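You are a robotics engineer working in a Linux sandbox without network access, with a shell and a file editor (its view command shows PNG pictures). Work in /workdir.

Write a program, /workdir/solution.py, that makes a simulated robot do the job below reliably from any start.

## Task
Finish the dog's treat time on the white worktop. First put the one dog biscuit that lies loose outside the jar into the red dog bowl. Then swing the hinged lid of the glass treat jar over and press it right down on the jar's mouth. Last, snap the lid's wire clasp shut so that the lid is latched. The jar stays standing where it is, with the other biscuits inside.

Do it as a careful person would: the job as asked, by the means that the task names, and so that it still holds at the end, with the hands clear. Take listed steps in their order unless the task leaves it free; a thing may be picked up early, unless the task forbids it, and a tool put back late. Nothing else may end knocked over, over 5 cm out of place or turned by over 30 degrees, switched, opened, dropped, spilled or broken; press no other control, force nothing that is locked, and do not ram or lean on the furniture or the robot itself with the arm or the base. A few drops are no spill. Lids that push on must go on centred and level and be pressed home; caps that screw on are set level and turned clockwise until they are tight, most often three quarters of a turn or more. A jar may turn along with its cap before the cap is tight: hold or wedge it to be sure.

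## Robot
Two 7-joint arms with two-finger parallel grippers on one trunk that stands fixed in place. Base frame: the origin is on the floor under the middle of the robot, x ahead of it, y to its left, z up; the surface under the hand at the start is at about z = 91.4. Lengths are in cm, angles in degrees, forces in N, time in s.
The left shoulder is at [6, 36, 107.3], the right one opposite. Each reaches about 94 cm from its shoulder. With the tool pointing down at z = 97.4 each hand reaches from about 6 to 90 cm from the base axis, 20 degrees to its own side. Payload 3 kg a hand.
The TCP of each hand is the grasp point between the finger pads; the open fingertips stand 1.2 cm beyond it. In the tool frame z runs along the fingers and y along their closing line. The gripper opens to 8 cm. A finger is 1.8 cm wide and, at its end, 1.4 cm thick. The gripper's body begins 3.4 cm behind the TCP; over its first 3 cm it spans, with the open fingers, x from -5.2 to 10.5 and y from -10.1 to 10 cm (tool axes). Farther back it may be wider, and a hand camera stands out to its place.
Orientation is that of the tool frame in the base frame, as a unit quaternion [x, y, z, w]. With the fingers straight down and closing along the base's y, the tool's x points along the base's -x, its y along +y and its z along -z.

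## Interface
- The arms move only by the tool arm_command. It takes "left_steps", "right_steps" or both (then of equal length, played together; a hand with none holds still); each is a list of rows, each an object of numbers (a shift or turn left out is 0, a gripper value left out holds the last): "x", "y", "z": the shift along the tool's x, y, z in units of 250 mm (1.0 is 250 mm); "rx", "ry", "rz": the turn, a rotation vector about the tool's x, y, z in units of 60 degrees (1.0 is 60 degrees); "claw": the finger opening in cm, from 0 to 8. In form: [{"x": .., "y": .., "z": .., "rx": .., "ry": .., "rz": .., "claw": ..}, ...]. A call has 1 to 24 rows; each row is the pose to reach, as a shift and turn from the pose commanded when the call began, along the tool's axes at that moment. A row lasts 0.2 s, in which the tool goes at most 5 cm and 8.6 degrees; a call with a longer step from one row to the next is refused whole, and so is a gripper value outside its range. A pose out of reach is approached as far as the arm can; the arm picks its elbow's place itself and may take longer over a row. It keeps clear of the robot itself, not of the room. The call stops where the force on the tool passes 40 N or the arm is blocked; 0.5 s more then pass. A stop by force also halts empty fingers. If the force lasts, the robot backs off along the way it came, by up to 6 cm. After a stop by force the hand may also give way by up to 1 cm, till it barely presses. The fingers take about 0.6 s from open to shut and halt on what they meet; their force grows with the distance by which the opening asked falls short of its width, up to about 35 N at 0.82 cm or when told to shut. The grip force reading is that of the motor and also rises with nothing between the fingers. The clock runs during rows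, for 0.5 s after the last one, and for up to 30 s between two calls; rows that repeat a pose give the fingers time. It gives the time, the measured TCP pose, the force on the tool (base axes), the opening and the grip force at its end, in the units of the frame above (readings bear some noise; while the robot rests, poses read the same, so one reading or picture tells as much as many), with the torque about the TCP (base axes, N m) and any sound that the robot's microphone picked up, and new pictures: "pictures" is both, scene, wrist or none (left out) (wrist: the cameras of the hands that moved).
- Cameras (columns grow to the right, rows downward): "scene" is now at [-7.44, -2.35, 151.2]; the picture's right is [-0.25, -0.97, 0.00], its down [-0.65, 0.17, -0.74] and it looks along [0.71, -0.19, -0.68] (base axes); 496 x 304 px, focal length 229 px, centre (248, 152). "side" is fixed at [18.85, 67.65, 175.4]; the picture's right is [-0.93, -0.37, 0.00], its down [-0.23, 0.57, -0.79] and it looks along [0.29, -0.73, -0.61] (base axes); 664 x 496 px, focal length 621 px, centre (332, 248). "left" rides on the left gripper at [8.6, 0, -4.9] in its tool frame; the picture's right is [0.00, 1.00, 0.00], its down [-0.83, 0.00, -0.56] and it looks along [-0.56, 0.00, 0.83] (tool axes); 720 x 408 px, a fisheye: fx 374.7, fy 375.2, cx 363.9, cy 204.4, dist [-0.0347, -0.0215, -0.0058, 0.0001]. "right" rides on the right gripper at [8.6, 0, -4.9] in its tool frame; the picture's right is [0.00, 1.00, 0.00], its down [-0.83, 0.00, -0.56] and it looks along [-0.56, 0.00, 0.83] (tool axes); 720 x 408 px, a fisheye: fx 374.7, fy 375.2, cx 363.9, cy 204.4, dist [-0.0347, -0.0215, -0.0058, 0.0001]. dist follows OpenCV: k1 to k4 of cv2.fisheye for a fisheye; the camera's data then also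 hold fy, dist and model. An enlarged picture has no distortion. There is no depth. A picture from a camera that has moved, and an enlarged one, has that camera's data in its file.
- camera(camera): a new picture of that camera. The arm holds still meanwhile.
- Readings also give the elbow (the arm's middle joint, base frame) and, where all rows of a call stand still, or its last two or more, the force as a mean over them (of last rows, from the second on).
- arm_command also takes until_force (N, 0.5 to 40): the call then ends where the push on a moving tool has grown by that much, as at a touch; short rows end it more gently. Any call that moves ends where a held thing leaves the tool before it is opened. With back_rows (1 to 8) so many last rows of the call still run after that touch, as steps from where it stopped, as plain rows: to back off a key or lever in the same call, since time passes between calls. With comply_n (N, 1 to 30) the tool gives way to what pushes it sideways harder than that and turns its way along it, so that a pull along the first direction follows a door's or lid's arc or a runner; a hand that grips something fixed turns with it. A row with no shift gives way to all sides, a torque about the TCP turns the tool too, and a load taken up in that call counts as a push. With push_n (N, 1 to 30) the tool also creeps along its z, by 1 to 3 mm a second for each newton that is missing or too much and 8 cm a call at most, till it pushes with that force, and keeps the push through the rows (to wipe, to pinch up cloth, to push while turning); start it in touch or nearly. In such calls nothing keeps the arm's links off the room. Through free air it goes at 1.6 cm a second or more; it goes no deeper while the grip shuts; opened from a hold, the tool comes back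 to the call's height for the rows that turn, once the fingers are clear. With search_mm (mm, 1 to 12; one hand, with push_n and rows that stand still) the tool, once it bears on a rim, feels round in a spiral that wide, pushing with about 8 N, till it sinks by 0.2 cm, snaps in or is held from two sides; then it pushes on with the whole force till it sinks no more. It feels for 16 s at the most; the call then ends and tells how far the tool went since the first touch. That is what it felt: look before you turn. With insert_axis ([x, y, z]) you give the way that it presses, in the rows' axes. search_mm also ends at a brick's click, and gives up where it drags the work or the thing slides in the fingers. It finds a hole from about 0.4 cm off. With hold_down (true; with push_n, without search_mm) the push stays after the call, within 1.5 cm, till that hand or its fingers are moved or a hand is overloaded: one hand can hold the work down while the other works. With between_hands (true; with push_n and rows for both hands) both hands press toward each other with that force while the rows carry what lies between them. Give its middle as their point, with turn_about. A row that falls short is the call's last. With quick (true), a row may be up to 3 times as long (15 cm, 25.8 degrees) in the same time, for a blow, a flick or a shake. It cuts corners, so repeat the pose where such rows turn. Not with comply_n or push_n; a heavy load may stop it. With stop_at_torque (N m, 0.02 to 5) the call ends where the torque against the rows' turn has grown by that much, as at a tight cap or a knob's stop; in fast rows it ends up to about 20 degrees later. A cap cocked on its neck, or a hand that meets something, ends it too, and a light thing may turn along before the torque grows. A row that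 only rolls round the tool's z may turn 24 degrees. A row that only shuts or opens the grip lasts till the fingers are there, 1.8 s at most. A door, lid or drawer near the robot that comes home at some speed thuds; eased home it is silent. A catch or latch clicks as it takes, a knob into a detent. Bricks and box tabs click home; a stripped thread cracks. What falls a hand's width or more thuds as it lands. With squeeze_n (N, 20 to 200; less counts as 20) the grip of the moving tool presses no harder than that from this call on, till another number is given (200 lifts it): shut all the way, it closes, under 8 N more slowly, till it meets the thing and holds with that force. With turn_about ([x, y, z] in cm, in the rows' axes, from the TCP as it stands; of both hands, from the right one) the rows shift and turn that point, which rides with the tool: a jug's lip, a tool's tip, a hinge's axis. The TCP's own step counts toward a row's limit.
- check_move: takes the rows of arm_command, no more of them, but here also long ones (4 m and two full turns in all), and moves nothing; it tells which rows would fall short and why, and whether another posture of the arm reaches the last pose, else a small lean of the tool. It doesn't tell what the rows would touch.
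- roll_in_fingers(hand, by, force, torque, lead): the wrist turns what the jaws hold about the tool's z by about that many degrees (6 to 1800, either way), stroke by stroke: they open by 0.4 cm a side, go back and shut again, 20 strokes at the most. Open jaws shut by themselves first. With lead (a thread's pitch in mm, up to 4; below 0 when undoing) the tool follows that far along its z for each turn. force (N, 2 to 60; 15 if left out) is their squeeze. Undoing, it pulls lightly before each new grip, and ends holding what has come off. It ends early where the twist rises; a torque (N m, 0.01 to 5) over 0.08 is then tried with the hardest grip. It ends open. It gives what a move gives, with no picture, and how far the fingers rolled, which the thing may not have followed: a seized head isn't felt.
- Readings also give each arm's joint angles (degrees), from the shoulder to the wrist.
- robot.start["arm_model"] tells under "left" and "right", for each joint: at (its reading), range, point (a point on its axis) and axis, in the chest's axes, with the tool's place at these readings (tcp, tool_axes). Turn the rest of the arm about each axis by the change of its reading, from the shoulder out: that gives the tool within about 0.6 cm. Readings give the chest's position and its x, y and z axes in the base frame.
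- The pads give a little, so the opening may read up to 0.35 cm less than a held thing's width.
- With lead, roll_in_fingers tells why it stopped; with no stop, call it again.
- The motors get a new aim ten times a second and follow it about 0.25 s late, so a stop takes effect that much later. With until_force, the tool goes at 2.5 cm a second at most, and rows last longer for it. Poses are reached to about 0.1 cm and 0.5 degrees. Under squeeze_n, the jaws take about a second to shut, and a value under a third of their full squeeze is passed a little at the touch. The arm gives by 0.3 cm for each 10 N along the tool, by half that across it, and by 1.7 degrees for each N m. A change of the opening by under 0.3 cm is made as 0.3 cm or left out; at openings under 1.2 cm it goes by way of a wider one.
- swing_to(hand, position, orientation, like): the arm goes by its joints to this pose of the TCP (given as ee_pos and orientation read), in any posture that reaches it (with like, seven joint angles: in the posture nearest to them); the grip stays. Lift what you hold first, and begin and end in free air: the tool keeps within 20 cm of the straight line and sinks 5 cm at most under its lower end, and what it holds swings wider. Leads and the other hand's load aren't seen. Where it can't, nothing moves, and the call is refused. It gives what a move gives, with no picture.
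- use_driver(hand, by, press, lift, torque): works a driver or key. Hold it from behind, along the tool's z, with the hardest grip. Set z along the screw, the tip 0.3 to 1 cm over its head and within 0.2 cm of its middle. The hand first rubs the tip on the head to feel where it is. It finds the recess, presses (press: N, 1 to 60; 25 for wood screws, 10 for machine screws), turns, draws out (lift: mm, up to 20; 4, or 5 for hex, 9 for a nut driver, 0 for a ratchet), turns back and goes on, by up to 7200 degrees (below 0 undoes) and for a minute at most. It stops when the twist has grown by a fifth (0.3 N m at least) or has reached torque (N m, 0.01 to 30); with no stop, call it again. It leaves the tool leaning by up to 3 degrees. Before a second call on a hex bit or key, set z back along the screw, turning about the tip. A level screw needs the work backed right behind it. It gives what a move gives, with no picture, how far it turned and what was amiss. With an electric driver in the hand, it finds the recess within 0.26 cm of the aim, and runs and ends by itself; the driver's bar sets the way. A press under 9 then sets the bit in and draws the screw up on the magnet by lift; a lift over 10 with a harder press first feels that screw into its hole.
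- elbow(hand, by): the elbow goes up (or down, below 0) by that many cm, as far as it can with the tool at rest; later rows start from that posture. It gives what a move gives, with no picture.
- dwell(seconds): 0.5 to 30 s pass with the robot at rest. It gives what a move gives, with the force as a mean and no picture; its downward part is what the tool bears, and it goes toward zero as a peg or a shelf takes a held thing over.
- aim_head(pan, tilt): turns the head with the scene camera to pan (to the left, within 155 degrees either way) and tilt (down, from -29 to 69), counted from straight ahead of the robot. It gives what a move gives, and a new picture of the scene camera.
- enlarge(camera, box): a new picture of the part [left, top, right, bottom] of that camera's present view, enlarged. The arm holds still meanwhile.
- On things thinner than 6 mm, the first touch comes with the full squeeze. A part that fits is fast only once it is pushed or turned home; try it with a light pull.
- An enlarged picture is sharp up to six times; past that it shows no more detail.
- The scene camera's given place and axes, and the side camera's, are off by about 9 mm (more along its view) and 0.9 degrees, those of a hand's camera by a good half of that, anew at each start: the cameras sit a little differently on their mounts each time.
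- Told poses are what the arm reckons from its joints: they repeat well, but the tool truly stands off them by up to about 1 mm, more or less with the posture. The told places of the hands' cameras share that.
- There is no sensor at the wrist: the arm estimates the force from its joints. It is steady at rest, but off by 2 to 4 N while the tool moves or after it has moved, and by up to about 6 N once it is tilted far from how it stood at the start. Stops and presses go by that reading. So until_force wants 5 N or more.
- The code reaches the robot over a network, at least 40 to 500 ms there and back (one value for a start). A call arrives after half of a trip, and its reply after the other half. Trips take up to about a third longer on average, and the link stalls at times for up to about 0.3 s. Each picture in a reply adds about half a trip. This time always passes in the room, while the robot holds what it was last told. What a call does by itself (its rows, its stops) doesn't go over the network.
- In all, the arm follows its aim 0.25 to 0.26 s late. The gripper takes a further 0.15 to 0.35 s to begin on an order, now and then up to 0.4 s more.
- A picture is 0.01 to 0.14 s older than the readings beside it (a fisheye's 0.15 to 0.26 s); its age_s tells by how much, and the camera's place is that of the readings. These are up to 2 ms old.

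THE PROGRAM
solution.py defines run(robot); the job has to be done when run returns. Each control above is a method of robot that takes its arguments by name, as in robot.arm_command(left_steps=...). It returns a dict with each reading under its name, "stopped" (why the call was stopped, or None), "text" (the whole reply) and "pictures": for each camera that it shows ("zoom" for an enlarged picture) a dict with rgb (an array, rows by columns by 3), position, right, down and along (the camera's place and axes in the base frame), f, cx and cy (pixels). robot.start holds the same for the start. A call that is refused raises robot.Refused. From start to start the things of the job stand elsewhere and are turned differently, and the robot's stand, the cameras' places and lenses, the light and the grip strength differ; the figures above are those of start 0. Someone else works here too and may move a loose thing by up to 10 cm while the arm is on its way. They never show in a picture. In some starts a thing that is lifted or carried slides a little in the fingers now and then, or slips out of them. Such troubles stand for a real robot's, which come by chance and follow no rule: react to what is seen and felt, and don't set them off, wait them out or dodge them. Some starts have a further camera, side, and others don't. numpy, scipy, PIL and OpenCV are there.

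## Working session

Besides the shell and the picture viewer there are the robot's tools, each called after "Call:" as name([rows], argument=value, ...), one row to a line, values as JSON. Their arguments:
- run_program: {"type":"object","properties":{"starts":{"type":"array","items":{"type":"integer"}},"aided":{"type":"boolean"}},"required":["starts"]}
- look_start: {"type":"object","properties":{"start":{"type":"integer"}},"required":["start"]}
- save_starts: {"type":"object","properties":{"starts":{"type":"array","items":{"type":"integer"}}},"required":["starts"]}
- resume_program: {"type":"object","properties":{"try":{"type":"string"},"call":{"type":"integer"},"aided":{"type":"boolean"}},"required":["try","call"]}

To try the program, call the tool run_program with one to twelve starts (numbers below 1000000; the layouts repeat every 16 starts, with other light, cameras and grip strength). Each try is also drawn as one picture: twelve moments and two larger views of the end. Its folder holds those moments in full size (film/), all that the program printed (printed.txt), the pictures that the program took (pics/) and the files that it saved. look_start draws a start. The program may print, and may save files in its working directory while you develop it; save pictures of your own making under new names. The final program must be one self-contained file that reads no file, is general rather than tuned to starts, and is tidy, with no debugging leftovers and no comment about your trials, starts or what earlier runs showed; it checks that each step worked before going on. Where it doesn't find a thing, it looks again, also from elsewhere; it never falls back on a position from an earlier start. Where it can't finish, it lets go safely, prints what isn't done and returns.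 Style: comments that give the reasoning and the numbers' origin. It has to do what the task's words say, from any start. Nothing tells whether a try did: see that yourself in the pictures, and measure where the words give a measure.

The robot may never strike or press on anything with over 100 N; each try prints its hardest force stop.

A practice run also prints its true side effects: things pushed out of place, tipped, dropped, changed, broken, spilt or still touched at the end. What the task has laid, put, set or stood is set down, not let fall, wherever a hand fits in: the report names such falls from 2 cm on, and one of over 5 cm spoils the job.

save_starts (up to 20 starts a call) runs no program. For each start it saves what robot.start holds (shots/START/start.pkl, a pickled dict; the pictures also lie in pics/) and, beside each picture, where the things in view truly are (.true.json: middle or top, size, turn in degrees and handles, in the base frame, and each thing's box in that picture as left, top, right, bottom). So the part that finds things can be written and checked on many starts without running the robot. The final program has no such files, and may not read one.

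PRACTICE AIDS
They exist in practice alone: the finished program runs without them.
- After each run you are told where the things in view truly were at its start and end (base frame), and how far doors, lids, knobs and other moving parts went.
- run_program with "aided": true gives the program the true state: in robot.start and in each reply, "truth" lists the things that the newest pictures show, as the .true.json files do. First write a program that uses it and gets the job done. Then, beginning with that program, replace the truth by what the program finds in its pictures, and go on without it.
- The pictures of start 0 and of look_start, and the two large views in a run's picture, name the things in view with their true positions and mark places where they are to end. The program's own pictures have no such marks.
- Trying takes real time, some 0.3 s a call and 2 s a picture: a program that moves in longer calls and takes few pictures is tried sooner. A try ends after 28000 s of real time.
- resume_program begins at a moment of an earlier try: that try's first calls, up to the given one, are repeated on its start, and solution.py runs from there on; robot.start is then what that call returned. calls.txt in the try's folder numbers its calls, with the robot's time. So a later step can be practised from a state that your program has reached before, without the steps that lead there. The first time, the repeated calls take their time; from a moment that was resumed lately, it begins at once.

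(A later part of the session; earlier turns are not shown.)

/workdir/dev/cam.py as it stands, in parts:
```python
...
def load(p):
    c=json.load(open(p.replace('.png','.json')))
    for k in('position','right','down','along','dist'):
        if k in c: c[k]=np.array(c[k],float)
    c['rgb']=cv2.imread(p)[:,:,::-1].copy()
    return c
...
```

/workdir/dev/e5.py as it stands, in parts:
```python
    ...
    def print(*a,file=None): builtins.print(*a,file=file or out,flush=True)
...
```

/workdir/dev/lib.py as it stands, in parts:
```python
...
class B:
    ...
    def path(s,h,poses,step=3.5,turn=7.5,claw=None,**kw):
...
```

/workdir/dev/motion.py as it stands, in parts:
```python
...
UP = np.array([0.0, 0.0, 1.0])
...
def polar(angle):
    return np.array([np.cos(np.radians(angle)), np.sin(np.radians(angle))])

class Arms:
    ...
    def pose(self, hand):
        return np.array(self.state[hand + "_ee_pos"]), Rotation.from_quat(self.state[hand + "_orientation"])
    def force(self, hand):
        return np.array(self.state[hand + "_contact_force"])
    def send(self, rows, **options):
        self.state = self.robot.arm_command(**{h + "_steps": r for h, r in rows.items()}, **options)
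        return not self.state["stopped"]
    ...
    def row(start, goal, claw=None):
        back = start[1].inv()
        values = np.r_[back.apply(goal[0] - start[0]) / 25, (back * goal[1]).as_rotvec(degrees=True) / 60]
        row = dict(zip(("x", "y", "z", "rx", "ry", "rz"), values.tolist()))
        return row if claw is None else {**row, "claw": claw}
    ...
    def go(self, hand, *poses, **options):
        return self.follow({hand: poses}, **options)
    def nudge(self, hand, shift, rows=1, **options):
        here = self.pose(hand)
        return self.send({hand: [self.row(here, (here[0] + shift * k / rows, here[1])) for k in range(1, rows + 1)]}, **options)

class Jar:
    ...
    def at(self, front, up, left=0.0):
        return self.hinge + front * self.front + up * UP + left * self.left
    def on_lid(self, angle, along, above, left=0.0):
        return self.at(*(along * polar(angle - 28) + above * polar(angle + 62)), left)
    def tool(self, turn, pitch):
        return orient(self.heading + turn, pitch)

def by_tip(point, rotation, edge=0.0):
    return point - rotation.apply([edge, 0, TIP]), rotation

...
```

```bash
cd /workdir; for s in 1 3 6 7 9; do echo == $s; grep -E "thud|stopped" runs/008_start$s/log.txt | cut -c1-170; grep -E "both|ease|lower" runs/008_start$s/log.txt | sed -E 's/.*lid ([-0-9.]+) clasp.*/\1/' | tr '\n' ' '; echo; grep snap runs/008_start$s/log.txt | python3 -c "
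import sys,re
o=[]
for l in sys.stdin:
    v=re.findall(r'\[[^\]]*\]',l); o.append('%.0f/%s'%(eval(v[3])[0],re.search(r'clasp (\S+)',l)[1]))
print(' '.join(o))"; done; grep -E "hold|near|snap|off" runs/008_start9/log.txt | cut -c1-170
```

```text
== 1
('ease', -10) l [0.04, 9.0, 8.95] [-0.7, -1.1, -1.7] r [11.28, -9.45, -0.11] [4.5, -2.4, -0.1] None thud lid -0.0 clasp 74.9 [72.2, 8.0, 114.9]
touch l [2.28, 1.12, -0.01] [-0.5, 0.3, -0.5] r [19.02, -5.04, -0.1] [3.5, -1.2, -0.4] stopped in row 14 (left hand): the force on the tool changed by as much as was aske
95.7 81.4 72.7 53.2 34.1 15.7 12.1 8.9 5.1 2.5 -0.0 -0.0 
5/6.1 6/6.0 8/5.6 10/5.3 11/5.1 15/4.6 16/4.4 18/4.1 20/3.8 18/0.9 19/-0.0
== 3
touch l [2.31, 1.09, 0.08] [-2.5, 2.6, -3.4] r [18.98, -5.02, 0.0] [0.8, -2.5, -1.1] stopped in row 14 (left hand): the force on the tool changed by as much as was asked;
100.8 81.9 73.0 53.5 34.4 15.8 12.0 9.3 5.4 2.3 -0.0 -0.0 
-0/6.1 1/5.9 4/5.6 6/5.3 8/5.0 9/4.8 12/4.4 14/4.2 16/3.9 16/1.0 16/0.5
== 6
('ease', -10) l [0.07, 8.98, 8.95] [3.3, -1.4, -0.3] r [11.22, -9.36, -0.1] [-1.0, 1.2, 2.5] None thud lid -0.0 clasp 75.0 [77.2, 8.0, 114.9]
98.6 81.7 73.4 53.5 34.5 15.9 12.4 8.9 6.1 2.3 -0.0 -0.0 
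1/5.9 2/5.7 4/5.4 6/5.1 6/4.9 10/4.6 13/4.2 12/4.1 13/4.0 16/4.0 14/1.6 13/0.6
== 7
touch l [2.4, 1.12, 0.12] [-1.0, 3.3, 0.4] r [19.0, -5.05, -0.06] [0.0, 1.2, 4.2] stopped in row 13 (left hand): the force on the tool changed by as much as was asked; th
97.5 82.1 73.5 53.6 34.6 16.0 12.4 9.2 5.8 2.5 -0.0 -0.0 
5/5.4 4/5.3 5/5.0 7/4.7 11/4.3 13/3.9 12/1.3 13/0.9 13/-0.0
== 9
touch l [2.31, 1.13, 0.03] [0.5, 1.8, -0.4] r [19.0, -4.99, 0.06] [-1.2, 2.0, -2.8] stopped in row 13 (left hand): the force on the tool changed by as much as was asked; 
91.6 82.1 73.4 53.5 34.8 15.7 12.5 9.0 6.0 2.7 -0.0 -0.0 
1/5.7 3/5.4 4/5.3 7/5.0 8/4.8 10/4.4 14/4.2 11/4.3 12/4.2 13/4.2 13/4.1 14/4.1 12/1.6 13/-0.0
hold l [2.28, 0.98, 0.03] [0.7, 27.9, 0.4] r [19.05, -4.94, 0.09] [-1.3, 1.8, -2.9] None None lid -0.0 clasp 74.9 [72.2, 18.0, 114.9]
near l [2.27, 0.98, 0.03] [0.6, 27.9, 0.3] r [9.8, -9.15, -0.1] [-2.0, 2.9, -1.7] None None lid -0.0 clasp 6.1 [72.2, 18.0, 114.9]
('snap', 0) l [2.27, 0.98, 0.03] [0.4, 28.0, 0.3] r [9.69, -9.15, -0.14] [1.2, 0.7, -2.4] None None lid -0.0 clasp 5.7 [72.2, 18.0, 114.9]
('snap', 1) l [2.27, 0.98, 0.03] [0.4, 27.9, 0.2] r [9.64, -9.16, -0.14] [3.1, -1.1, -3.3] None None lid -0.0 clasp 5.4 [72.2, 18.0, 114.9]
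('snap', 2) l [2.27, 0.98, 0.03] [0.3, 27.9, 0.3] r [9.62, -9.19, -0.12] [3.9, -1.5, -3.3] None None lid -0.0 clasp 5.3 [72.2, 18.0, 114.9]
('snap', 3) l [2.27, 0.98, 0.03] [-0.1, 27.8, 0.1] r [9.56, -9.22, -0.22] [7.3, -1.5, -5.5] None None lid -0.0 clasp 5.0 [72.2, 18.0, 114.9]
('snap', 4) l [2.25, 0.98, 0.03] [-0.3, 27.8, 0.1] r [9.52, -9.25, -0.22] [7.8, -2.4, -4.4] None None lid -0.0 clasp 4.8 [72.2, 18.0, 114.9]
('snap', 5) l [2.25, 0.98, 0.03] [-0.6, 27.6, 0.1] r [9.49, -9.21, -0.21] [10.2, -4.0, -3.9] None None lid -0.0 clasp 4.4 [72.2, 18.0, 114.9]
('snap', 6) l [2.23, 0.96, 0.03] [-1.2, 27.4, -0.0] r [9.36, -9.19, -0.24] [13.8, -4.1, -1.6] None None lid -0.0 clasp 4.2 [72.3, 18.1, 114.9]
('snap', 7) l [2.19, 0.92, 0.05] [-0.4, 27.5, 0.6] r [9.26, -9.16, -0.21] [11.0, -5.7, -1.3] None None lid -0.0 clasp 4.3 [72.4, 18.2, 114.9]
('snap', 8) l [2.16, 0.9, 0.05] [-1.0, 26.8, 1.1] r [9.17, -9.15, -0.19] [11.9, -6.1, -2.8] None None lid -0.0 clasp 4.2 [72.4, 18.3, 114.9]
('snap', 9) l [2.13, 0.9, 0.07] [-2.1, 26.8, 1.5] r [9.07, -9.04, -0.14] [13.1, -4.4, -3.1] None None lid -0.0 clasp 4.2 [72.5, 18.4, 114.9]
('snap', 10) l [2.13, 0.89, 0.08] [-2.9, 26.3, 1.1] r [9.04, -9.08, -0.18] [13.3, -4.7, -3.3] None None lid -0.0 clasp 4.1 [72.5, 18.4, 114.9]
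('snap', 11) l [1.98, 0.88, 0.08] [-5.1, 25.6, -0.5] r [8.89, -9.02, -0.19] [13.8, -4.7, -2.4] None None lid -0.0 clasp 4.1 [72.6, 18.5, 114.9]
('snap', 12) l [1.98, 0.87, 0.08] [-4.4, 27.7, 0.2] r [8.73, -8.98, -0.18] [12.0, -6.7, -3.4] None None lid -0.0 clasp 1.6 [72.6, 18.5, 114.9]
('snap', 13) l [1.98, 0.87, 0.08] [-4.2, 27.8, 0.4] r [8.6, -9.03, -0.17] [13.4, -7.5, -2.6] None click lid -0.0 clasp -0.0 [72.7, 18.5, 114.9]
off l [1.98, 0.87, 0.09] [-3.7, 27.9, 0.5] r [9.03, -8.81, 0.0] [-0.6, 1.3, -3.5] None None lid -0.0 clasp 0.0 [72.6, 18.5, 114.9]
```

```bash
cd /workdir; sed -n '46,60p' runs/008_start9/calls.txt; grep -n -E "ease', -14|Raway|above" runs/008_start9/log.txt | cut -c1-150
cat > dev/e6.py <<'EOF'
def run(robot):
    A=Arms(robot); T={}
    def upd(r):
        for t in r.get('truth',[]): T[t['name']]=t
    upd(robot.start); upd(robot.camera(camera='right'))
    lid=T['treat jar lid']; jar=Jar(*lid['pivot'],44.0)
    def st(tag,cam=None):
        l=A.state; upd(l); o=[]
        if cam: upd(robot.camera(camera=cam))
        for h in('left','right'):
            p,R=A.pose(h); tip=p+R.apply([0,0,1.2])-jar.hinge; F=A.force(h)
            o+=[h[0],*np.round([tip@jar.front,tip[2]],2).tolist(),np.round([F@jar.front,F[2],F@jar.left],1).tolist()]
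        print(tag,*o,l['left_width'],bool(l['stopped']),l.get('heard'),T['jar clasp']['now'],T['treat jar lid']['pivot'][:2])
    RR=jar.tool(12,22); RV=jar.tool(-90,90)
    UC=1.9
    A.go('left',by_tip(jar.at(UC,5,5),jar.tool(-90,60)),by_tip(jar.at(UC,2.4),RV),claw=3.0); st('above')
    A.go('left',by_tip(jar.at(UC,-1.2),RV),step=0.15,until_force=6); st('touch')
    L0=A.force('left')
    A.send({'left':[{}]*10},push_n=26); st('hold','left')
    def clasp(ang,n):
        return by_tip(jar.at(*(np.array([10.18,-4.8])+4.3*polar(ang-118)+n*polar(ang-28))),RR)
    A.go('right',clasp(80,2.2),step=1.5)
    A.go('right',*[clasp(x,1.0) for x in range(75,8,-5)],step=0.5); st('near')
    d=np.r_[-jar.front[:2]*np.cos(.3),np.sin(.3)]
    def both(dl,dr,n=1):
        A.send({h:[A.row(A.pose(h),(A.pose(h)[0]+v*k/n,A.pose(h)[1])) for k in range(1,n+1)] for h,v in(('left',dl),('right',dr))})
    for k in range(20):
        both(jar.front*0.08,d*0.12); st(k)
        if A.state.get('heard')=='click' or A.force('right')@jar.front>28: break
    both(-jar.front*0.08*(k+1),-d*0.12*(k+1),8); st('off')
    A.nudge('right',-d*1.0,5); st('off')
    A.go('right',by_tip(jar.at(18,-6),RR)); st('clear','right')
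    A.nudge('left',UP*4,16); st('lift')
EOF
cat dev/motion.py dev/e6.py > solution.py
```

```text
46 70.0 s arm_command
47 71.8 s arm_command
48 73.6 s arm_command
49 75.3 s arm_command
50 77.1 s arm_command
51 78.9 s arm_command
52 80.5 s arm_command
53 80.8 s camera
54 83.8 s arm_command
55 84.1 s camera
56 87.5 s arm_command
57 90.3 s arm_command
58 91.6 s arm_command
59 96.6 s arm_command
60 97.6 s arm_command
36:('ease', -14) l [0.05, 9.06, 8.97] [1.2, 1.4, 0.3] r [10.6, -10.17, -0.14] [0.0, 1.0, -2.8] None None lid -0.0 clasp 75.0 [72.2, 18.0, 114.9]
37:Raway l [0.08, 9.06, 8.97] [0.9, 1.4, 1.3] r [19.02, -4.99, 0.02] [-2.5, -0.2, -2.9] None None lid -0.0 clasp 75.0 [72.2, 18.0, 114.9]
38:above l [2.21, 2.36, -0.03] [0.7, -0.1, 1.2] r [18.98, -5.0, 0.02] [-0.0, 1.4, -2.5] None None lid -0.0 clasp 75.0 [72.2, 18.0, 114.9]
```

Call:
resume_program(try="008_start9", call=53, aided=true)

```text
start 9: the program ran to its end; ended at 117 s after 21 calls; force stops 0; side effects: none; picture: runs/009_start9/film.png
truly, at the start (base frame, cm): spare dog biscuit middle [51.0, 6.7, 92.0], turned -44.0 degrees; dog food bowl middle [43.0, -11.1, 94.1], turned 107.0 degrees; treat jar lid middle [74.8, 20.5, 119.1], turned to 150.0 degrees (shut 0.0, open 150.0); jar clasp middle [77.4, 23.0, 126.3], turned to 75.0 degrees (shut 0.0, open 75.0)
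truly, at the end (base frame, cm): spare dog biscuit middle [43.0, -11.1, 93.0], turned 1.0 degrees; dog food bowl middle [43.0, -11.1, 94.1], turned 107.0 degrees; treat jar lid middle [68.4, 14.3, 113.1], turned to -0.0 degrees (shut 0.0, open 150.0); jar clasp middle [65.6, 11.6, 108.0], turned to 0.0 degrees (shut 0.0, open 75.0); dog biscuit middle [66.8, 14.4, 101.7], turned -45.0 degrees; dog biscuit middle [66.1, 15.9, 99.6], turned 76.0 degrees; snap hook middle [60.8, 9.5, 93.1], turned -122.0 degrees; dog biscuit middle [69.2, 11.9, 96.7], turned -32.0 degrees; dotted dog lead middle [63.1, -2.2, 93.0], its own corners [[59.3, 5.6, 91.5], [63.4, -6.8, 91.5], [63.4, -6.8, 94.5], [59.3, 5.6, 94.5]], 19% lying open; dog biscuit middle [67.3, 16.1, 97.9], turned 159.0 degrees; dog biscuit middle [69.8, 16.5, 100.5], turned -51.0 degrees; dog biscuit middle [66.8, 14.4, 95.7], turned 69.0 degrees; dog biscuit middle [71.8, 13.0, 98.1], turned -116.0 degrees; dog biscuit middle [66.4, 18.8, 99.0], turned -127.0 degrees; dog biscuit middle [70.1, 11.6, 94.6], turned -35.0 degrees; dog biscuit middle [70.8, 18.1, 99.0], turned 160.0 degrees
truly, parts that move: treat jar lid turns from 0 (shut) to 150 (open) degrees: 150 at the start, -0 to 150 on the way, -0 at the end; jar clasp turns from 0 (shut) to 75 (open) degrees: 75 at the start, 0 to 75 on the way, 0 at the end; left drawer slides from 0 (shut) to 420 (open) mm: 0 at the start, 0 to 0 on the way, 0 at the end; crate bolt slides from 0 (shut) to 43 (open) mm: 0 at the start, 0 to 0 on the way, 0 at the end
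above l 1.82 2.36 [1.0, -1.0, 2.0] r 18.96 -5.01 [-1.1, 1.0, -3.6] 3.0 False None 75.0 [72.2, 18.0]
touch l 1.9 0.49 [1.1, 0.7, -0.1] r 18.96 -5.0 [-1.0, 1.5, -3.6] 3.0 True None 75.0 [72.2, 18.0]
hold l 1.93 0.43 [1.1, 25.4, -1.9] r 19.01 -4.97 [-0.7, 1.6, -3.5] 3.0 False None 74.9 [72.2, 18.0]
near l 1.96 0.42 [2.3, 25.4, 0.9] r 9.82 -9.11 [0.2, 0.4, -3.8] 3.02 False None 6.1 [72.2, 18.0]
0 l 1.97 0.41 [0.7, 25.4, 1.7] r 9.75 -9.14 [-0.1, 1.3, -3.5] 3.0 False None 5.9 [72.2, 18.0]
1 l 1.97 0.41 [0.6, 25.4, 1.7] r 9.66 -9.17 [1.8, -0.6, -3.4] 3.0 False None 5.6 [72.2, 18.0]
2 l 2.0 0.4 [-1.0, 24.1, 0.0] r 9.65 -9.14 [3.1, -0.7, -3.9] 3.02 False None 5.4 [72.2, 18.0]
3 l 2.0 0.4 [-2.0, 23.9, 1.6] r 9.57 -9.22 [6.7, -2.9, -1.9] 3.05 False None 5.0 [72.2, 18.0]
4 l 2.02 0.39 [-2.8, 24.6, 0.8] r 9.54 -9.28 [8.3, -3.5, -2.3] 3.08 False None 4.6 [72.2, 18.0]
5 l 2.03 0.39 [-4.2, 24.1, 1.6] r 9.48 -9.2 [12.6, -4.5, -3.0] 3.08 False None 4.2 [72.2, 18.0]
6 l 2.05 0.38 [-6.4, 23.8, -1.4] r 9.45 -9.23 [13.6, -5.6, -2.9] 3.1 False None 4.0 [72.2, 18.0]
7 l 2.06 0.37 [-9.2, 24.3, -2.2] r 9.31 -9.17 [13.0, -6.1, -2.6] 3.15 False None 1.4 [72.2, 18.0]
8 l 2.07 0.37 [-9.4, 24.1, -2.1] r 9.24 -9.21 [12.7, -6.2, -2.8] 3.15 False click 0.6 [72.2, 18.0]
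off l 2.03 0.34 [5.7, 25.3, 4.1] r 9.72 -9.16 [-1.0, -0.1, -3.1] 3.2 False None 0.0 [72.2, 18.0]
off l 2.03 0.34 [5.4, 25.4, 3.9] r 10.72 -9.45 [-1.2, 0.6, -2.8] 3.2 False None 0.0 [72.2, 18.0]
clear l 2.03 0.34 [4.5, 25.7, 4.0] r 17.98 -5.99 [-0.1, 0.7, -3.8] 3.2 False None 0.0 [72.2, 18.0]
lift l 1.91 2.97 [-1.1, 0.1, -0.1] r 17.9 -6.06 [-1.8, 1.9, -3.5] 3.0 False None 0.0 [72.2, 18.0]
```

```bash
cd /workdir; python3 -c "
import cv2,glob,numpy as np
fs=sorted(glob.glob('runs/008_start9/pics/*.png')); fs=[f for f in fs if '000_' not in f and 'side' not in f]
print([f[-14:] for f in fs])
ims=[]
for f in fs:
    im=cv2.resize(cv2.imread(f),(396,224)); cv2.putText(im,f.split('/')[-1],(5,15),0,.5,(0,255,255),1); ims.append(im)
while len(ims)%4: ims.append(ims[0]*0)
cv2.imwrite('pics/a.png',np.vstack([np.hstack(ims[r:r+4]) for r in range(0,len(ims),4)]))
"
```

```text
['/001_scene.png', 's/002_zoom.png', '/004_right.png', '/007_right.png', '/009_right.png', '/013_right.png', '/015_right.png', '/018_right.png', '/021_right.png', '/024_right.png', 's/026_left.png', 's/029_left.png', '/033_right.png', '/035_right.png', '/037_right.png', 's/043_left.png', 's/050_left.png', 's/054_left.png', '/066_right.png', 's/068_left.png', '/094_right.png', 's/098_left.png']
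```

View /workdir/pics/a.png

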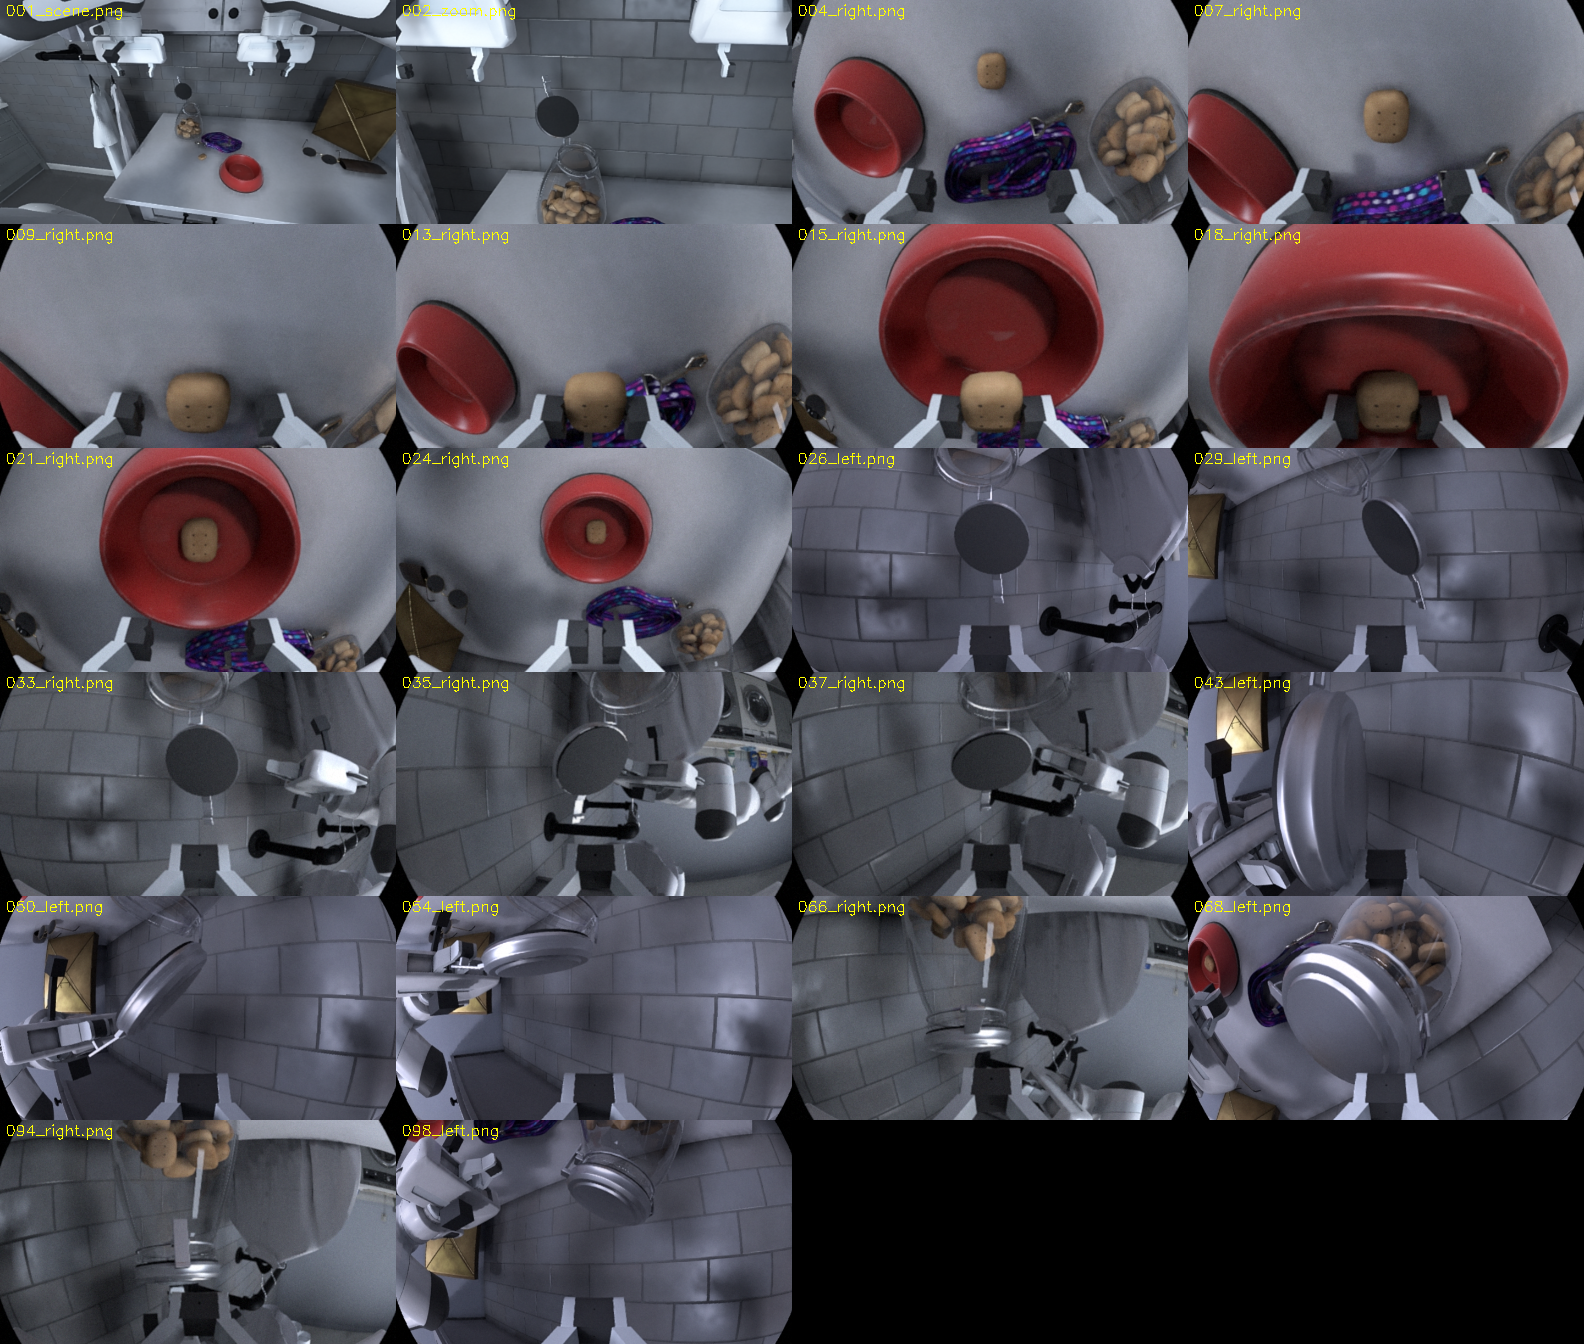

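```bash
cd /workdir; cat > dev/vis_jar.py <<'EOF'
class View:
    def __init__(self, picture, name=None):
        self.name = name
        self.rgb = np.asarray(picture["rgb"])
        self.position = np.array(picture["position"], float)
        self.axes = np.array([picture["right"], picture["down"], picture["along"]], float)
        self.focal = np.array([picture["f"], picture.get("fy", picture["f"])], float)
        self.centre = np.array([picture["cx"], picture["cy"]], float)
        self.dist = picture["dist"] if picture.get("model") == "fisheye" else None
    def _bend(self, angle):
        return 1 + sum(k * angle ** (2 * i + 2) for i, k in enumerate(self.dist))
    def project(self, points):
        q = (np.asarray(points, float) - self.position) @ self.axes.T
        if self.dist is None:
            return self.centre + self.focal * q[..., :2] / np.maximum(q[..., 2:], 1e-3)
        radius = np.maximum(np.linalg.norm(q[..., :2], axis=-1, keepdims=True), 1e-9)
        angle = np.minimum(np.arctan2(radius, q[..., 2:]), 1.35)
        return self.centre + self.focal * q[..., :2] / radius * angle * self._bend(angle)
    def rays(self, pixels):
        q = (np.asarray(pixels, float) - self.centre) / self.focal
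        radius = np.maximum(np.linalg.norm(q, axis=-1, keepdims=True), 1e-9)
        if self.dist is None:
            angle = np.arctan(radius)
        else:
            angle = radius
            for _ in range(8):
                angle = radius / self._bend(angle)
        return np.concatenate([q / radius * np.sin(angle), np.cos(angle)], -1) @ self.axes
    def on_level(self, pixels, z):
        rays = self.rays(pixels)
        return self.position + rays * (z - self.position[2]) / np.minimum(rays[..., 2:], -1e-3)
    def scale(self, point):
        return np.linalg.norm(self.project(point + self.axes[0]) - self.project(point))
    def inside(self, pixels, margin=0):
        size = np.array(self.rgb.shape[1::-1])
        return np.all((pixels >= margin) & (pixels <= size - 1 - margin), axis=-1)

GASKET = np.array([5.6, -0.15, 4.75, 0.4, 150.0])
RING = np.radians(np.arange(0, 360, 5))

def gasket_outline(jar, eye, G=None):
    along, above, radius, thick, angle = GASKET if G is None else G
    centre = jar.on_lid(angle, along, above)
    outward = np.outer(np.cos(RING), jar.on_lid(angle, 1, 0) - jar.hinge) + np.outer(np.sin(RING), jar.left)
    wall_shows = outward @ (eye - centre) > radius
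    return centre + radius * outward + np.outer(wall_shows * thick, jar.on_lid(angle, 0, 1) - jar.hinge), outward

def pixel_outline(view, jar):
    points, outward = gasket_outline(jar, view.position)
    pixels = view.project(points)
    tangent = view.project(points + 0.1 * np.roll(outward, -len(RING) // 4, axis=0)) - pixels
    normals = tangent[:, ::-1] * [1, -1] / np.linalg.norm(tangent, axis=1, keepdims=True)
    return pixels, normals * np.sign(np.sum(normals * (pixels - pixels.mean(0))))

def brightness(view, blur):
    return cv2.GaussianBlur(np.log(view.rgb.mean(2, dtype=np.float32) + 8), (0, 0), blur)

def match_gasket(view, guess, reach, turns, depths):
    middle = guess.on_lid(150, *GASKET[:2])
    scale = view.scale(middle)
    half = int(reach * scale) + 1
    log = brightness(view, max(0.8, 0.1 * scale))
    gain = max(0.8, 0.1 * scale) * 2.5 / 8
    gx, gy = (np.pad(gain * cv2.Sobel(log, cv2.CV_32F, *order), half) for order in ((1, 0), (0, 1)))
    sight = (middle - view.position) / np.linalg.norm(middle - view.position)
    best = (-1, None, None)
    for turn in turns:
        for depth in depths:
            jar = Jar(*guess.hinge, guess.heading + turn)
            jar = Jar(*(jar.hinge + depth * sight + (middle - jar.on_lid(150, *GASKET[:2])) * (len(depths) > 1)), jar.heading)
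            if (jar.on_lid(150, 0, -1) - jar.hinge) @ sight > -0.25:
                continue
            pixels, normals = pixel_outline(view, jar)
            score = np.zeros((2 * half + 1,) * 2, np.float32)
            seen = view.inside(pixels)
            for (x, y), (nx, ny) in zip(np.rint(pixels[seen]).astype(int), normals[seen].tolist()):
                window = np.s_[y:y + 2 * half + 1, x:x + 2 * half + 1]
                score += np.clip((gx[window] * nx + gy[window] * ny) / 0.15, -1, 1)
            _, top, _, place = cv2.minMaxLoc(score / len(RING))
            if top > best[0]:
                best = (top, jar, np.array(place) - half)
    top, jar, shift = best
    if jar is None:
        return top, None
    middle = jar.on_lid(150, *GASKET[:2])
    moved = view.position + view.rays(view.project(middle) + shift) * np.linalg.norm(middle - view.position)
    return top, Jar(*(jar.hinge + moved - middle), jar.heading)

def gasket_edges(view, jar, reach=0.3):
    pixels, normals = pixel_outline(view, jar)
    steps = np.linspace(-1, 1, 41) * reach * view.scale(jar.hinge)
    lines = (pixels[:, None] + normals[:, None] * steps[:, None]).astype(np.float32)
    rise = np.gradient(ndimage.map_coordinates(brightness(view, 1.0), [lines[..., 1], lines[..., 0]], order=3, mode="nearest"), steps, axis=1)
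    peak = rise.argmax(1)
    good = (rise.max(1) > 0.025) & (peak > 0) & (peak < 40) & view.inside(pixels, 8)
    return good, (pixels + normals * steps[peak][:, None])[good], normals[good]

def remounted(view, error):
    true = copy.copy(view)
    true.position = view.position + error[:3] @ view.axes
    true.axes = Rotation.from_rotvec(error[3:], degrees=True).as_matrix() @ view.axes
    return true
EOF
sed -i '1i import copy' dev/motion.py
cat > dev/t1.py <<'EOF'
import sys,glob,json,time,pickle
exec(open('dev/motion.py').read()); exec(open('dev/vis_jar.py').read())
sys.path.insert(0,'dev'); from cam import load
H={'007_start0':(72.2,13),'008_start1':(72.2,8),'008_start3':(77.24,18.03),'008_start6':(77.2,8),'008_start7':(77.2,13),'008_start9':(72.2,18)}
data=[];tiles=[]
rng=np.random.default_rng(0)
for r,h in H.items():
    true=Jar(*h,114.9,44.0); g=true.on_lid(150,5.6,0); obs=[]
    for f in sorted(glob.glob(f'runs/{r}/pics/*.png')):
        n=f.split('_')[-1][:-4]
        if n not in('left','right'): continue
        v=View(load(f),n); d=np.linalg.norm(v.position-g)
        if not(24<d<28 and np.linalg.norm(v.project(g)-[364,170])<30) or len(obs)>=5: continue
        t=time.time(); guess=Jar(*(true.hinge+rng.normal(size=3)*[1.2,1.2,0]),44+rng.normal()*4)
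        s,j=match_gasket(v,guess,4.5,np.arange(-12,13,3),np.arange(-4,4.1,.8))
        good,px,nm=gasket_edges(v,j)
        print(r,f[-14:],round(s,2),(j.on_lid(150,5.6,0)-g).round(2),round(j.heading,1),good.sum(),round(time.time()-t,2))
        obs.append((v,good,px,nm))
        c=v.project(g).astype(int); im=np.ascontiguousarray(v.rgb[:,:,::-1]); im=cv2.convertScaleAbs(im,alpha=1.5)
        im=cv2.resize(im[c[1]-100:c[1]+100,c[0]-100:c[0]+100],None,fx=1.4,fy=1.4)
        for p in px: cv2.circle(im,tuple(np.rint((p-c+100+.5)*1.4-.5).astype(int)),1,(0,255,0),-1)
        tiles.append(im)
    data.append((true,obs))
cv2.imwrite('pics/a.png',np.vstack([np.hstack(tiles[r:r+5]) for r in (5,15,25)]))
def res(x):
    G=x[:5]; out=[]
    for i,(true,obs) in enumerate(data):
        m=x[6+12*i:18+12*i]; jar=Jar(*true.hinge,x[5]); out.append(m/0.3*0.3)
        for v,good,px,nm in obs:
            w=remounted(v,m[:6] if v.name=='left' else m[6:])
            out.append(np.sum((w.project(gasket_outline(jar,w.position,G)[0][good])-px)*nm,1)/2)
    return np.concatenate(out)
s=least_squares(res,np.r_[GASKET,44,np.zeros(12*len(data))],loss='cauchy',f_scale=.3,max_nfev=40)
np.set_printoptions(precision=2,suppress=True,linewidth=150)
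print(s.x[:6],np.median(abs(s.fun))*2); print(s.x[6:].reshape(-1,12))
EOF
python3 dev/t1.py
```

```text
007_start0 s/024_left.png 1.0 [-2.12 -1.09 -0.04] 38.4 72 0.3
007_start0 s/026_left.png 1.0 [-1.65  0.62 -0.19] 41.8 72 0.31
007_start0 /030_right.png 1.0 [-1.65 -0.11 -0.19] 35.2 72 0.31
007_start0 /033_right.png 0.98 [-0.78 -1.42 -0.6 ] 50.1 71 0.33
007_start0 /035_right.png 0.83 [-1.27 -0.69 -0.82] 42.2 67 0.34
008_start1 s/026_left.png 1.0 [-0.25  0.05 -0.45] 39.4 72 0.27
008_start1 s/028_left.png 1.0 [-1.26  0.36 -0.09] 43.3 72 0.3
008_start1 /032_right.png 1.0 [-0.64 -1.26 -0.08] 43.2 71 0.29
008_start1 /034_right.png 0.96 [ 0.48 -1.07 -0.04] 48.4 72 0.31
008_start1 /036_right.png 0.92 [ 0.01 -1.37 -0.51] 47.0 69 0.33
008_start3 s/026_left.png 1.0 [-0.07 -0.61  0.06] 44.1 72 0.28
008_start3 s/028_left.png 1.0 [-0.14 -0.41 -0.33] 42.8 72 0.23
008_start3 /032_right.png 0.85 [-1.14 -0.62  0.22] 42.2 72 0.25
008_start3 /034_right.png 0.85 [-0.25 -1.56  0.09] 48.6 72 0.3
008_start3 /036_right.png 0.75 [-0.8  -1.2  -0.34] 44.4 64 0.31
008_start6 s/027_left.png 1.0 [-0.11 -0.45 -0.19] 36.0 71 0.31
008_start6 s/029_left.png 1.0 [-0.65 -0.   -0.21] 43.3 72 0.26
008_start6 /033_right.png 1.0 [-0.31 -0.55 -0.08] 34.7 72 0.29
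008_start6 /035_right.png 0.95 [ 0.24 -0.67 -0.14] 44.7 71 0.35
008_start6 /037_right.png 0.94 [-0.14 -0.95 -0.3 ] 49.0 69 0.31
008_start7 s/027_left.png 1.0 [-0.41  0.33 -0.57] 33.6 72 0.29
008_start7 s/029_left.png 1.0 [-0.16  0.69 -0.43] 43.2 72 0.3
008_start7 /033_right.png 1.0 [-1.12 -0.94 -0.17] 44.3 72 0.28
008_start7 /036_right.png 0.86 [-0.01 -1.67 -0.06] 48.1 66 0.35
008_start7 /038_right.png 0.92 [-0.73 -1.95 -0.7 ] 44.4 71 0.34
008_start9 s/026_left.png 1.0 [-1.02 -0.87 -0.27] 42.7 71 0.27
008_start9 s/029_left.png 1.0 [-1.74  0.51 -0.11] 40.5 63 0.24
008_start9 /033_right.png 1.0 [-0.44 -0.21 -0.2 ] 44.4 71 0.33
008_start9 /035_right.png 0.9 [ 0.13  0.12 -0.13] 50.0 72 0.33
008_start9 /037_right.png 0.93 [ 0.05  0.07 -0.18] 42.7 71 0.29
[  5.35   0.16   5.03   0.23 149.72  48.12] 0.4331279860895683
[[-1.62 -0.07  1.18  0.12 -4.14 -1.47 -2.05 -0.17  0.16  0.61 -3.46 -0.17]
 [-1.61 -0.85 -0.8   2.07 -3.81 -0.14 -1.05 -0.98  0.02  1.69 -4.49  0.02]
 [-0.79  1.76 -1.21 -3.78 -2.81 -1.79 -1.08 -0.76  0.99  0.69 -2.86 -0.45]
 [-2.12 -0.07 -0.92  0.06 -5.42 -1.27 -0.94 -0.44 -0.62  0.64 -3.19 -0.05]
 [-3.05 -1.   -0.85  2.8  -5.75  0.77 -0.45 -1.26  0.79  2.27 -2.2  -1.92]
 [-2.11 -0.31  0.04  0.86 -5.44 -0.47 -0.98 -0.82 -0.8   1.63 -2.62 -0.14]]
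```

View /workdir/pics/a.png

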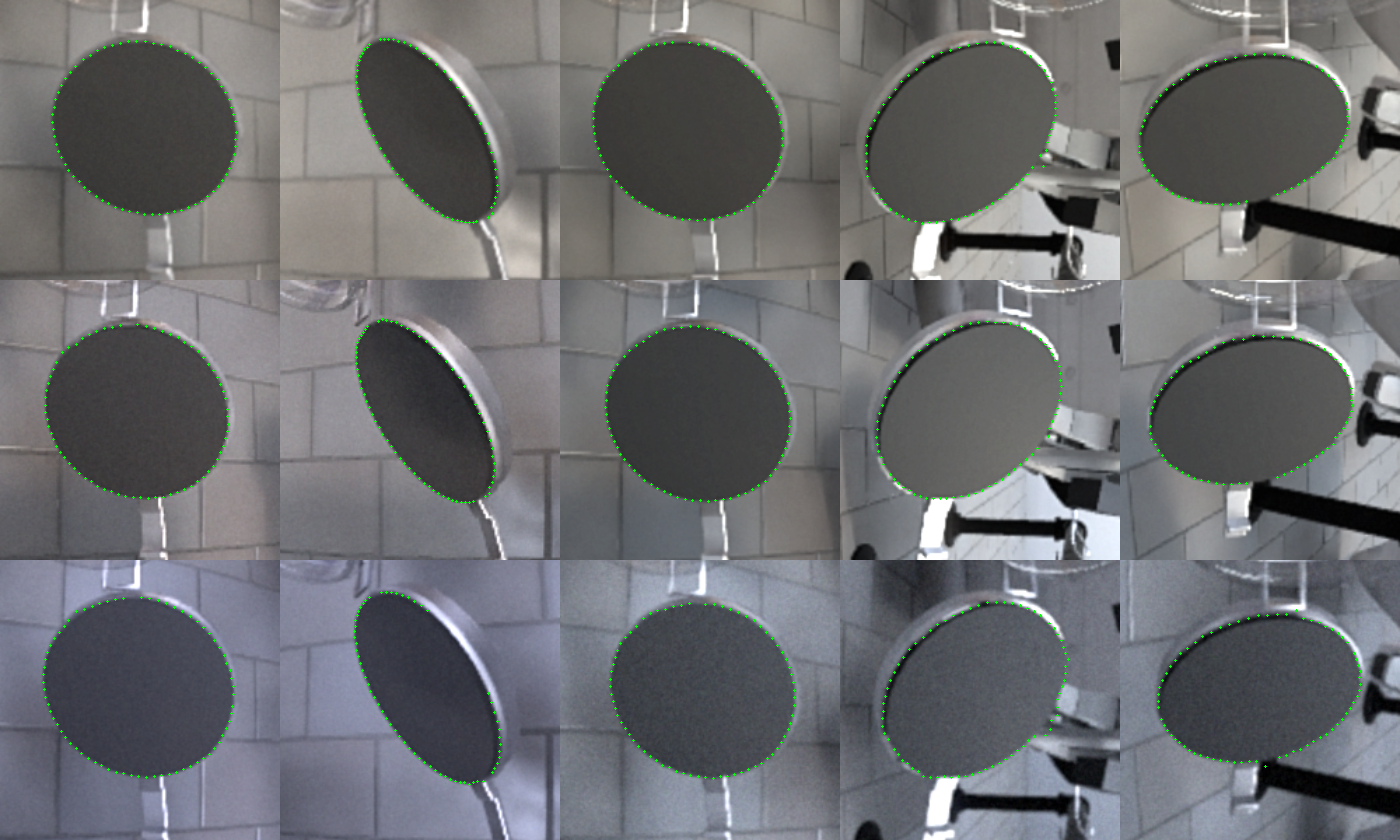

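```bash
cd /workdir; python3 - <<'EOF'
s=open('dev/t1.py').read()
s=s[:s.index('def res(x)')].replace("        print(r,f","        0 and print(r,f")
s+='''
np.set_printoptions(precision=2,suppress=True,linewidth=150)
def outl(jar,eye,G):
    along, above, radius, thick, angle, rb = G
    centre = jar.on_lid(angle, along, above)
    outward = np.outer(np.cos(RING), jar.on_lid(angle, 1, 0) - jar.hinge) + np.outer(np.sin(RING)*rb, jar.left)
    w=np.clip((outward @ (eye - centre)-radius)/2+.5,0,1)
    return centre + radius * outward + np.outer(w * thick, jar.on_lid(angle, 0, 1) - jar.hinge)
def rob(r,s=.4): return np.sign(r)*s*np.sqrt(np.log1p((r/s)**2))
def res(x,raw=False):
    G=x[:6]; out=[]; R=[]
    for i,(true,obs) in enumerate(data):
        m=x[7+12*i:19+12*i]; jar=Jar(*true.hinge,x[6]); out.append(m/0.35)
        for v,good,px,nm in obs:
            w=remounted(v,m[:6] if v.name=='left' else m[6:])
            r=np.sum((w.project(outl(jar,w.position,G)[good])-px)*nm,1); R.append(r)
            out.append(rob(r,1.0)/1.5)
    return R if raw else np.concatenate(out)
s=least_squares(res,np.r_[5.5,-.1,4.95,.3,150,1,44,np.zeros(12*len(data))],max_nfev=40)
print(s.x[:7]); print(s.x[7:].reshape(-1,12)); R=res(s.x,True)
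print(np.array([np.median(abs(r)) for r in R]).reshape(-1,5))
for k in (0,1,3): print(R[5+k][::3])
'''
open('dev/t1.py','w').write(s)
EOF
python3 dev/t1.py
```

```text
[  5.43  -0.15   4.97   0.39 151.33   1.    44.07]
[[ 0.04  0.1   1.27  0.05 -0.04 -0.03 -0.61  0.2   0.3   0.05  0.13  0.19]
 [ 0.15  0.   -0.54  0.39  0.17  0.13  0.5  -0.25  0.06  0.29 -0.5   0.18]
 [ 0.32  0.14 -0.77 -0.5  -0.58 -0.01 -0.01 -0.31  1.05 -0.08  0.02 -0.09]
 [ 0.07  0.1  -0.53 -0.07 -0.5  -0.22  0.3  -0.07 -0.45 -0.   -0.09  0.05]
 [-0.54  0.3  -0.73  0.28 -0.12 -0.03  0.31 -0.24  0.79  0.21 -0.07  0.04]
 [ 0.01  0.17  0.24  0.06 -0.43  0.08  0.04 -0.1  -0.69  0.31  0.02  0.19]]
[[0.23 0.24 0.33 2.95 0.48]
 [0.93 0.5  1.42 0.38 0.35]
 [0.52 3.36 0.22 0.49 1.57]
 [0.79 1.26 0.2  0.59 0.55]
 [0.45 1.33 2.14 0.58 0.25]
 [0.63 0.63 0.53 0.61 0.63]]
[ 1.23  1.26  0.64  0.38  0.46 -0.23 -0.75 -0.57 -1.15 -1.45 -1.44 -0.77 -0.28 -0.17  0.44  0.7   0.63  0.37  1.18  1.23  1.56  1.58  1.52  1.36]
[-0.5  -0.99 -0.14 -0.22  0.39  0.5   0.27  0.55  0.21  0.02  0.73  0.31  0.2   0.4   0.04 -0.56 -0.83 -0.91 -1.24 -1.31 -1.33 -1.28 -0.91 -0.62]
[-0.11 -0.59 -0.11 -0.39 -0.35 -6.09 -0.46 -0.34 -0.47 -0.06  0.52  0.16  0.21  0.93  0.08  0.77  1.37  0.68 -0.62  0.6  -0.17  0.38 -0.27 -1.13]
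```

```bash
cd /workdir; cat > dev/t2.py <<'EOF'
s=open('dev/t1.py').read(); s=s[:s.index("np.set_printoptions")].replace("cv2.imwrite(","0 and cv2.imwrite(")
s=s.replace("data=[];","GASKET[:]=[5.43,-.15,4.97,.39,151.3]\ndata=[];")
exec(s)
np.set_printoptions(precision=2,suppress=True,linewidth=150)
def rob(r,s=.4): return np.sign(r)*s*np.sqrt(np.log1p((r/s)**2))
MP=np.tile([.3,.3,.7,.3,.3,.3],2)
def resid(jar,m,sh,obs,G):
    out=[m/MP,sh.ravel()/0.08]
    for (v,good,px,nm),d in zip(obs,sh):
        w=remounted(v,(m[:6] if v.name=='left' else m[6:])+np.r_[d,0,0,0])
        r=np.sum((w.project(gasket_outline(jar,w.position,G)[0][good])-px)*nm,1)
        out.append(rob(r,.7)/0.7)
    return np.concatenate(out)
def fit(true,obs,G):
    f=lambda x: np.r_[resid(Jar(*x[:4]),x[4:16],x[16:].reshape(-1,3),obs,G),(x[2]-114.9)/.05]
    s=least_squares(f,np.r_[true.hinge+[.3,-.3,0],45,np.zeros(12+3*len(obs))],max_nfev=40,x_scale=1.0)
    j=Jar(*s.x[:4]); e=j.at(5,0)-true.at(5,0)
    return np.r_[e@true.front,e@true.left,j.heading-44]
def cal(x):
    return np.concatenate([resid(Jar(*t.hinge,44.0),x[5+27*i:17+27*i],x[17+27*i:32+27*i].reshape(-1,3),o,x[:5]) for i,(t,o) in enumerate(data)])
s=least_squares(cal,np.r_[GASKET,np.zeros(27*6)],max_nfev=25); G=s.x[:5]; print(G); print(s.x[5:].reshape(-1,27)[:,:12]); print(s.x[5:].reshape(-1,27)[:,12:].reshape(-1,3).std(0))
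for sub in ([0,1,2,3,4],[0,1,2,3],[0,1],[2,3,4],[1,2,3]):
    t=time.time(); print(sub,np.array([fit(tr,[o[k] for k in sub],G) for tr,o in data]).T,round((time.time()-t)/6,2))
EOF
python3 dev/t2.py
```

```text
[  5.45  -0.09   4.95   0.3  151.01]
[[-0.    0.09  1.48  0.07 -0.14 -0.21 -0.4   0.17  0.49  0.21  0.47  0.35]
 [-0.14  0.22 -0.42 -0.05 -0.41 -0.03  0.7  -0.26  0.28  0.37 -0.1   0.43]
 [ 0.56  0.17 -0.71 -0.35 -0.01  0.61  0.04 -0.29  1.23 -0.12  0.19  0.13]
 [ 0.35  0.03 -0.48  0.08  0.14  0.09  0.47  0.06 -0.31 -0.24  0.31  0.21]
 [-0.25  0.28 -0.62  0.23  0.53  0.61  0.46 -0.12  0.95  0.05  0.2   0.33]
 [ 0.11  0.15  0.45  0.05 -0.21  0.02  0.21  0.04 -0.5   0.01  0.34  0.71]]
[0.09 0.07 0.05]
[0, 1, 2, 3, 4] [[-0.06  0.11  0.03 -0.04 -0.05 -0.04]
 [ 0.06  0.1  -0.22 -0.2  -0.23  0.04]
 [ 0.27  0.01  0.29  0.67  0.75  0.52]] 0.23
[0, 1, 2, 3] [[-0.1   0.1   0.   -0.06 -0.08 -0.07]
 [ 0.04  0.11 -0.23 -0.19 -0.22  0.03]
 [ 0.23 -0.25  0.22  0.65  0.62  0.27]] 0.19
[0, 1] [[ 0.02 -0.02  0.01 -0.21 -0.44 -0.16]
 [ 0.05  0.3  -0.43 -0.29 -0.12 -0.04]
 [-0.17 -0.61  0.08  0.48  0.98 -0.18]] 0.07
[2, 3, 4] [[-0.1   0.22  0.08  0.11  0.23  0.11]
 [ 0.07 -0.08 -0.02 -0.07 -0.29  0.18]
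 [ 0.73  0.7   0.56  1.04  0.77  1.49]] 0.12
[1, 2, 3] [[-0.15  0.19  0.06  0.1   0.11  0.06]
 [ 0.08 -0.06 -0.09 -0.07 -0.24  0.17]
 [ 0.23 -0.24  0.18  0.71  0.7   0.36]] 0.13
```

Call:
save_starts(starts=[16,17,18,19,20,21,22,23,24,25,26,27,28,29,30,31,41,43,55,57])

```text
shots/16: start.pkl, pics/000_scene.true.json, pics/000_right.true.json, pics/000_left.true.json, pics/000_side.true.json
shots/17: start.pkl, pics/000_scene.true.json, pics/000_right.true.json, pics/000_left.true.json, pics/000_side.true.json
shots/18: start.pkl, pics/000_scene.true.json, pics/000_right.true.json, pics/000_left.true.json, pics/000_side.true.json
shots/19: start.pkl, pics/000_scene.true.json, pics/000_right.true.json, pics/000_left.true.json, pics/000_side.true.json
shots/20: start.pkl, pics/000_scene.true.json, pics/000_right.true.json, pics/000_left.true.json, pics/000_side.true.json
shots/21: start.pkl, pics/000_scene.true.json, pics/000_right.true.json, pics/000_left.true.json, pics/000_side.true.json
shots/22: start.pkl, pics/000_scene.true.json, pics/000_right.true.json, pics/000_left.true.json, pics/000_side.true.json
shots/23: start.pkl, pics/000_scene.true.json, pics/000_right.true.json, pics/000_left.true.json, pics/000_side.true.json
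shots/24: start.pkl, pics/000_scene.true.json, pics/000_right.true.json, pics/000_left.true.json, pics/000_side.true.json
shots/25: start.pkl, pics/000_scene.true.json, pics/000_right.true.json, pics/000_left.true.json, pics/000_side.true.json
shots/26: start.pkl, pics/000_scene.true.json, pics/000_right.true.json, pics/000_left.true.json, pics/000_side.true.json
shots/27: start.pkl, pics/000_scene.true.json, pics/000_right.true.json, pics/000_left.true.json, pics/000_side.true.json
shots/28: start.pkl, pics/000_scene.true.json, pics/000_right.true.json, pics/000_left.true.json, pics/000_side.true.json
shots/29: start.pkl, pics/000_scene.true.json, pics/000_right.true.json, pics/000_left.true.json, pics/000_side.true.json
shots/30: start.pkl, pics/000_scene.true.json, pics/000_right.true.json, pics/000_left.true.json, pics/000_side.true.json
shots/31: start.pkl, pics/000_scene.true.json, pics/000_right.true.json, pics/000_left.true.json, pics/000_side.true.json
shots/41: start.pkl, pics/000_scene.true.json, pics/000_right.true.json, pics/000_left.true.json, pics/000_side.true.json
shots/43: start.pkl, pics/000_scene.true.json, pics/000_right.true.json, pics/000_left.true.json, pics/000_side.true.json
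shots/55: start.pkl, pics/000_scene.true.json, pics/000_right.true.json, pics/000_left.true.json, pics/000_side.true.json
shots/57: start.pkl, pics/000_scene.true.json, pics/000_right.true.json, pics/000_left.true.json, pics/000_side.true.json
```

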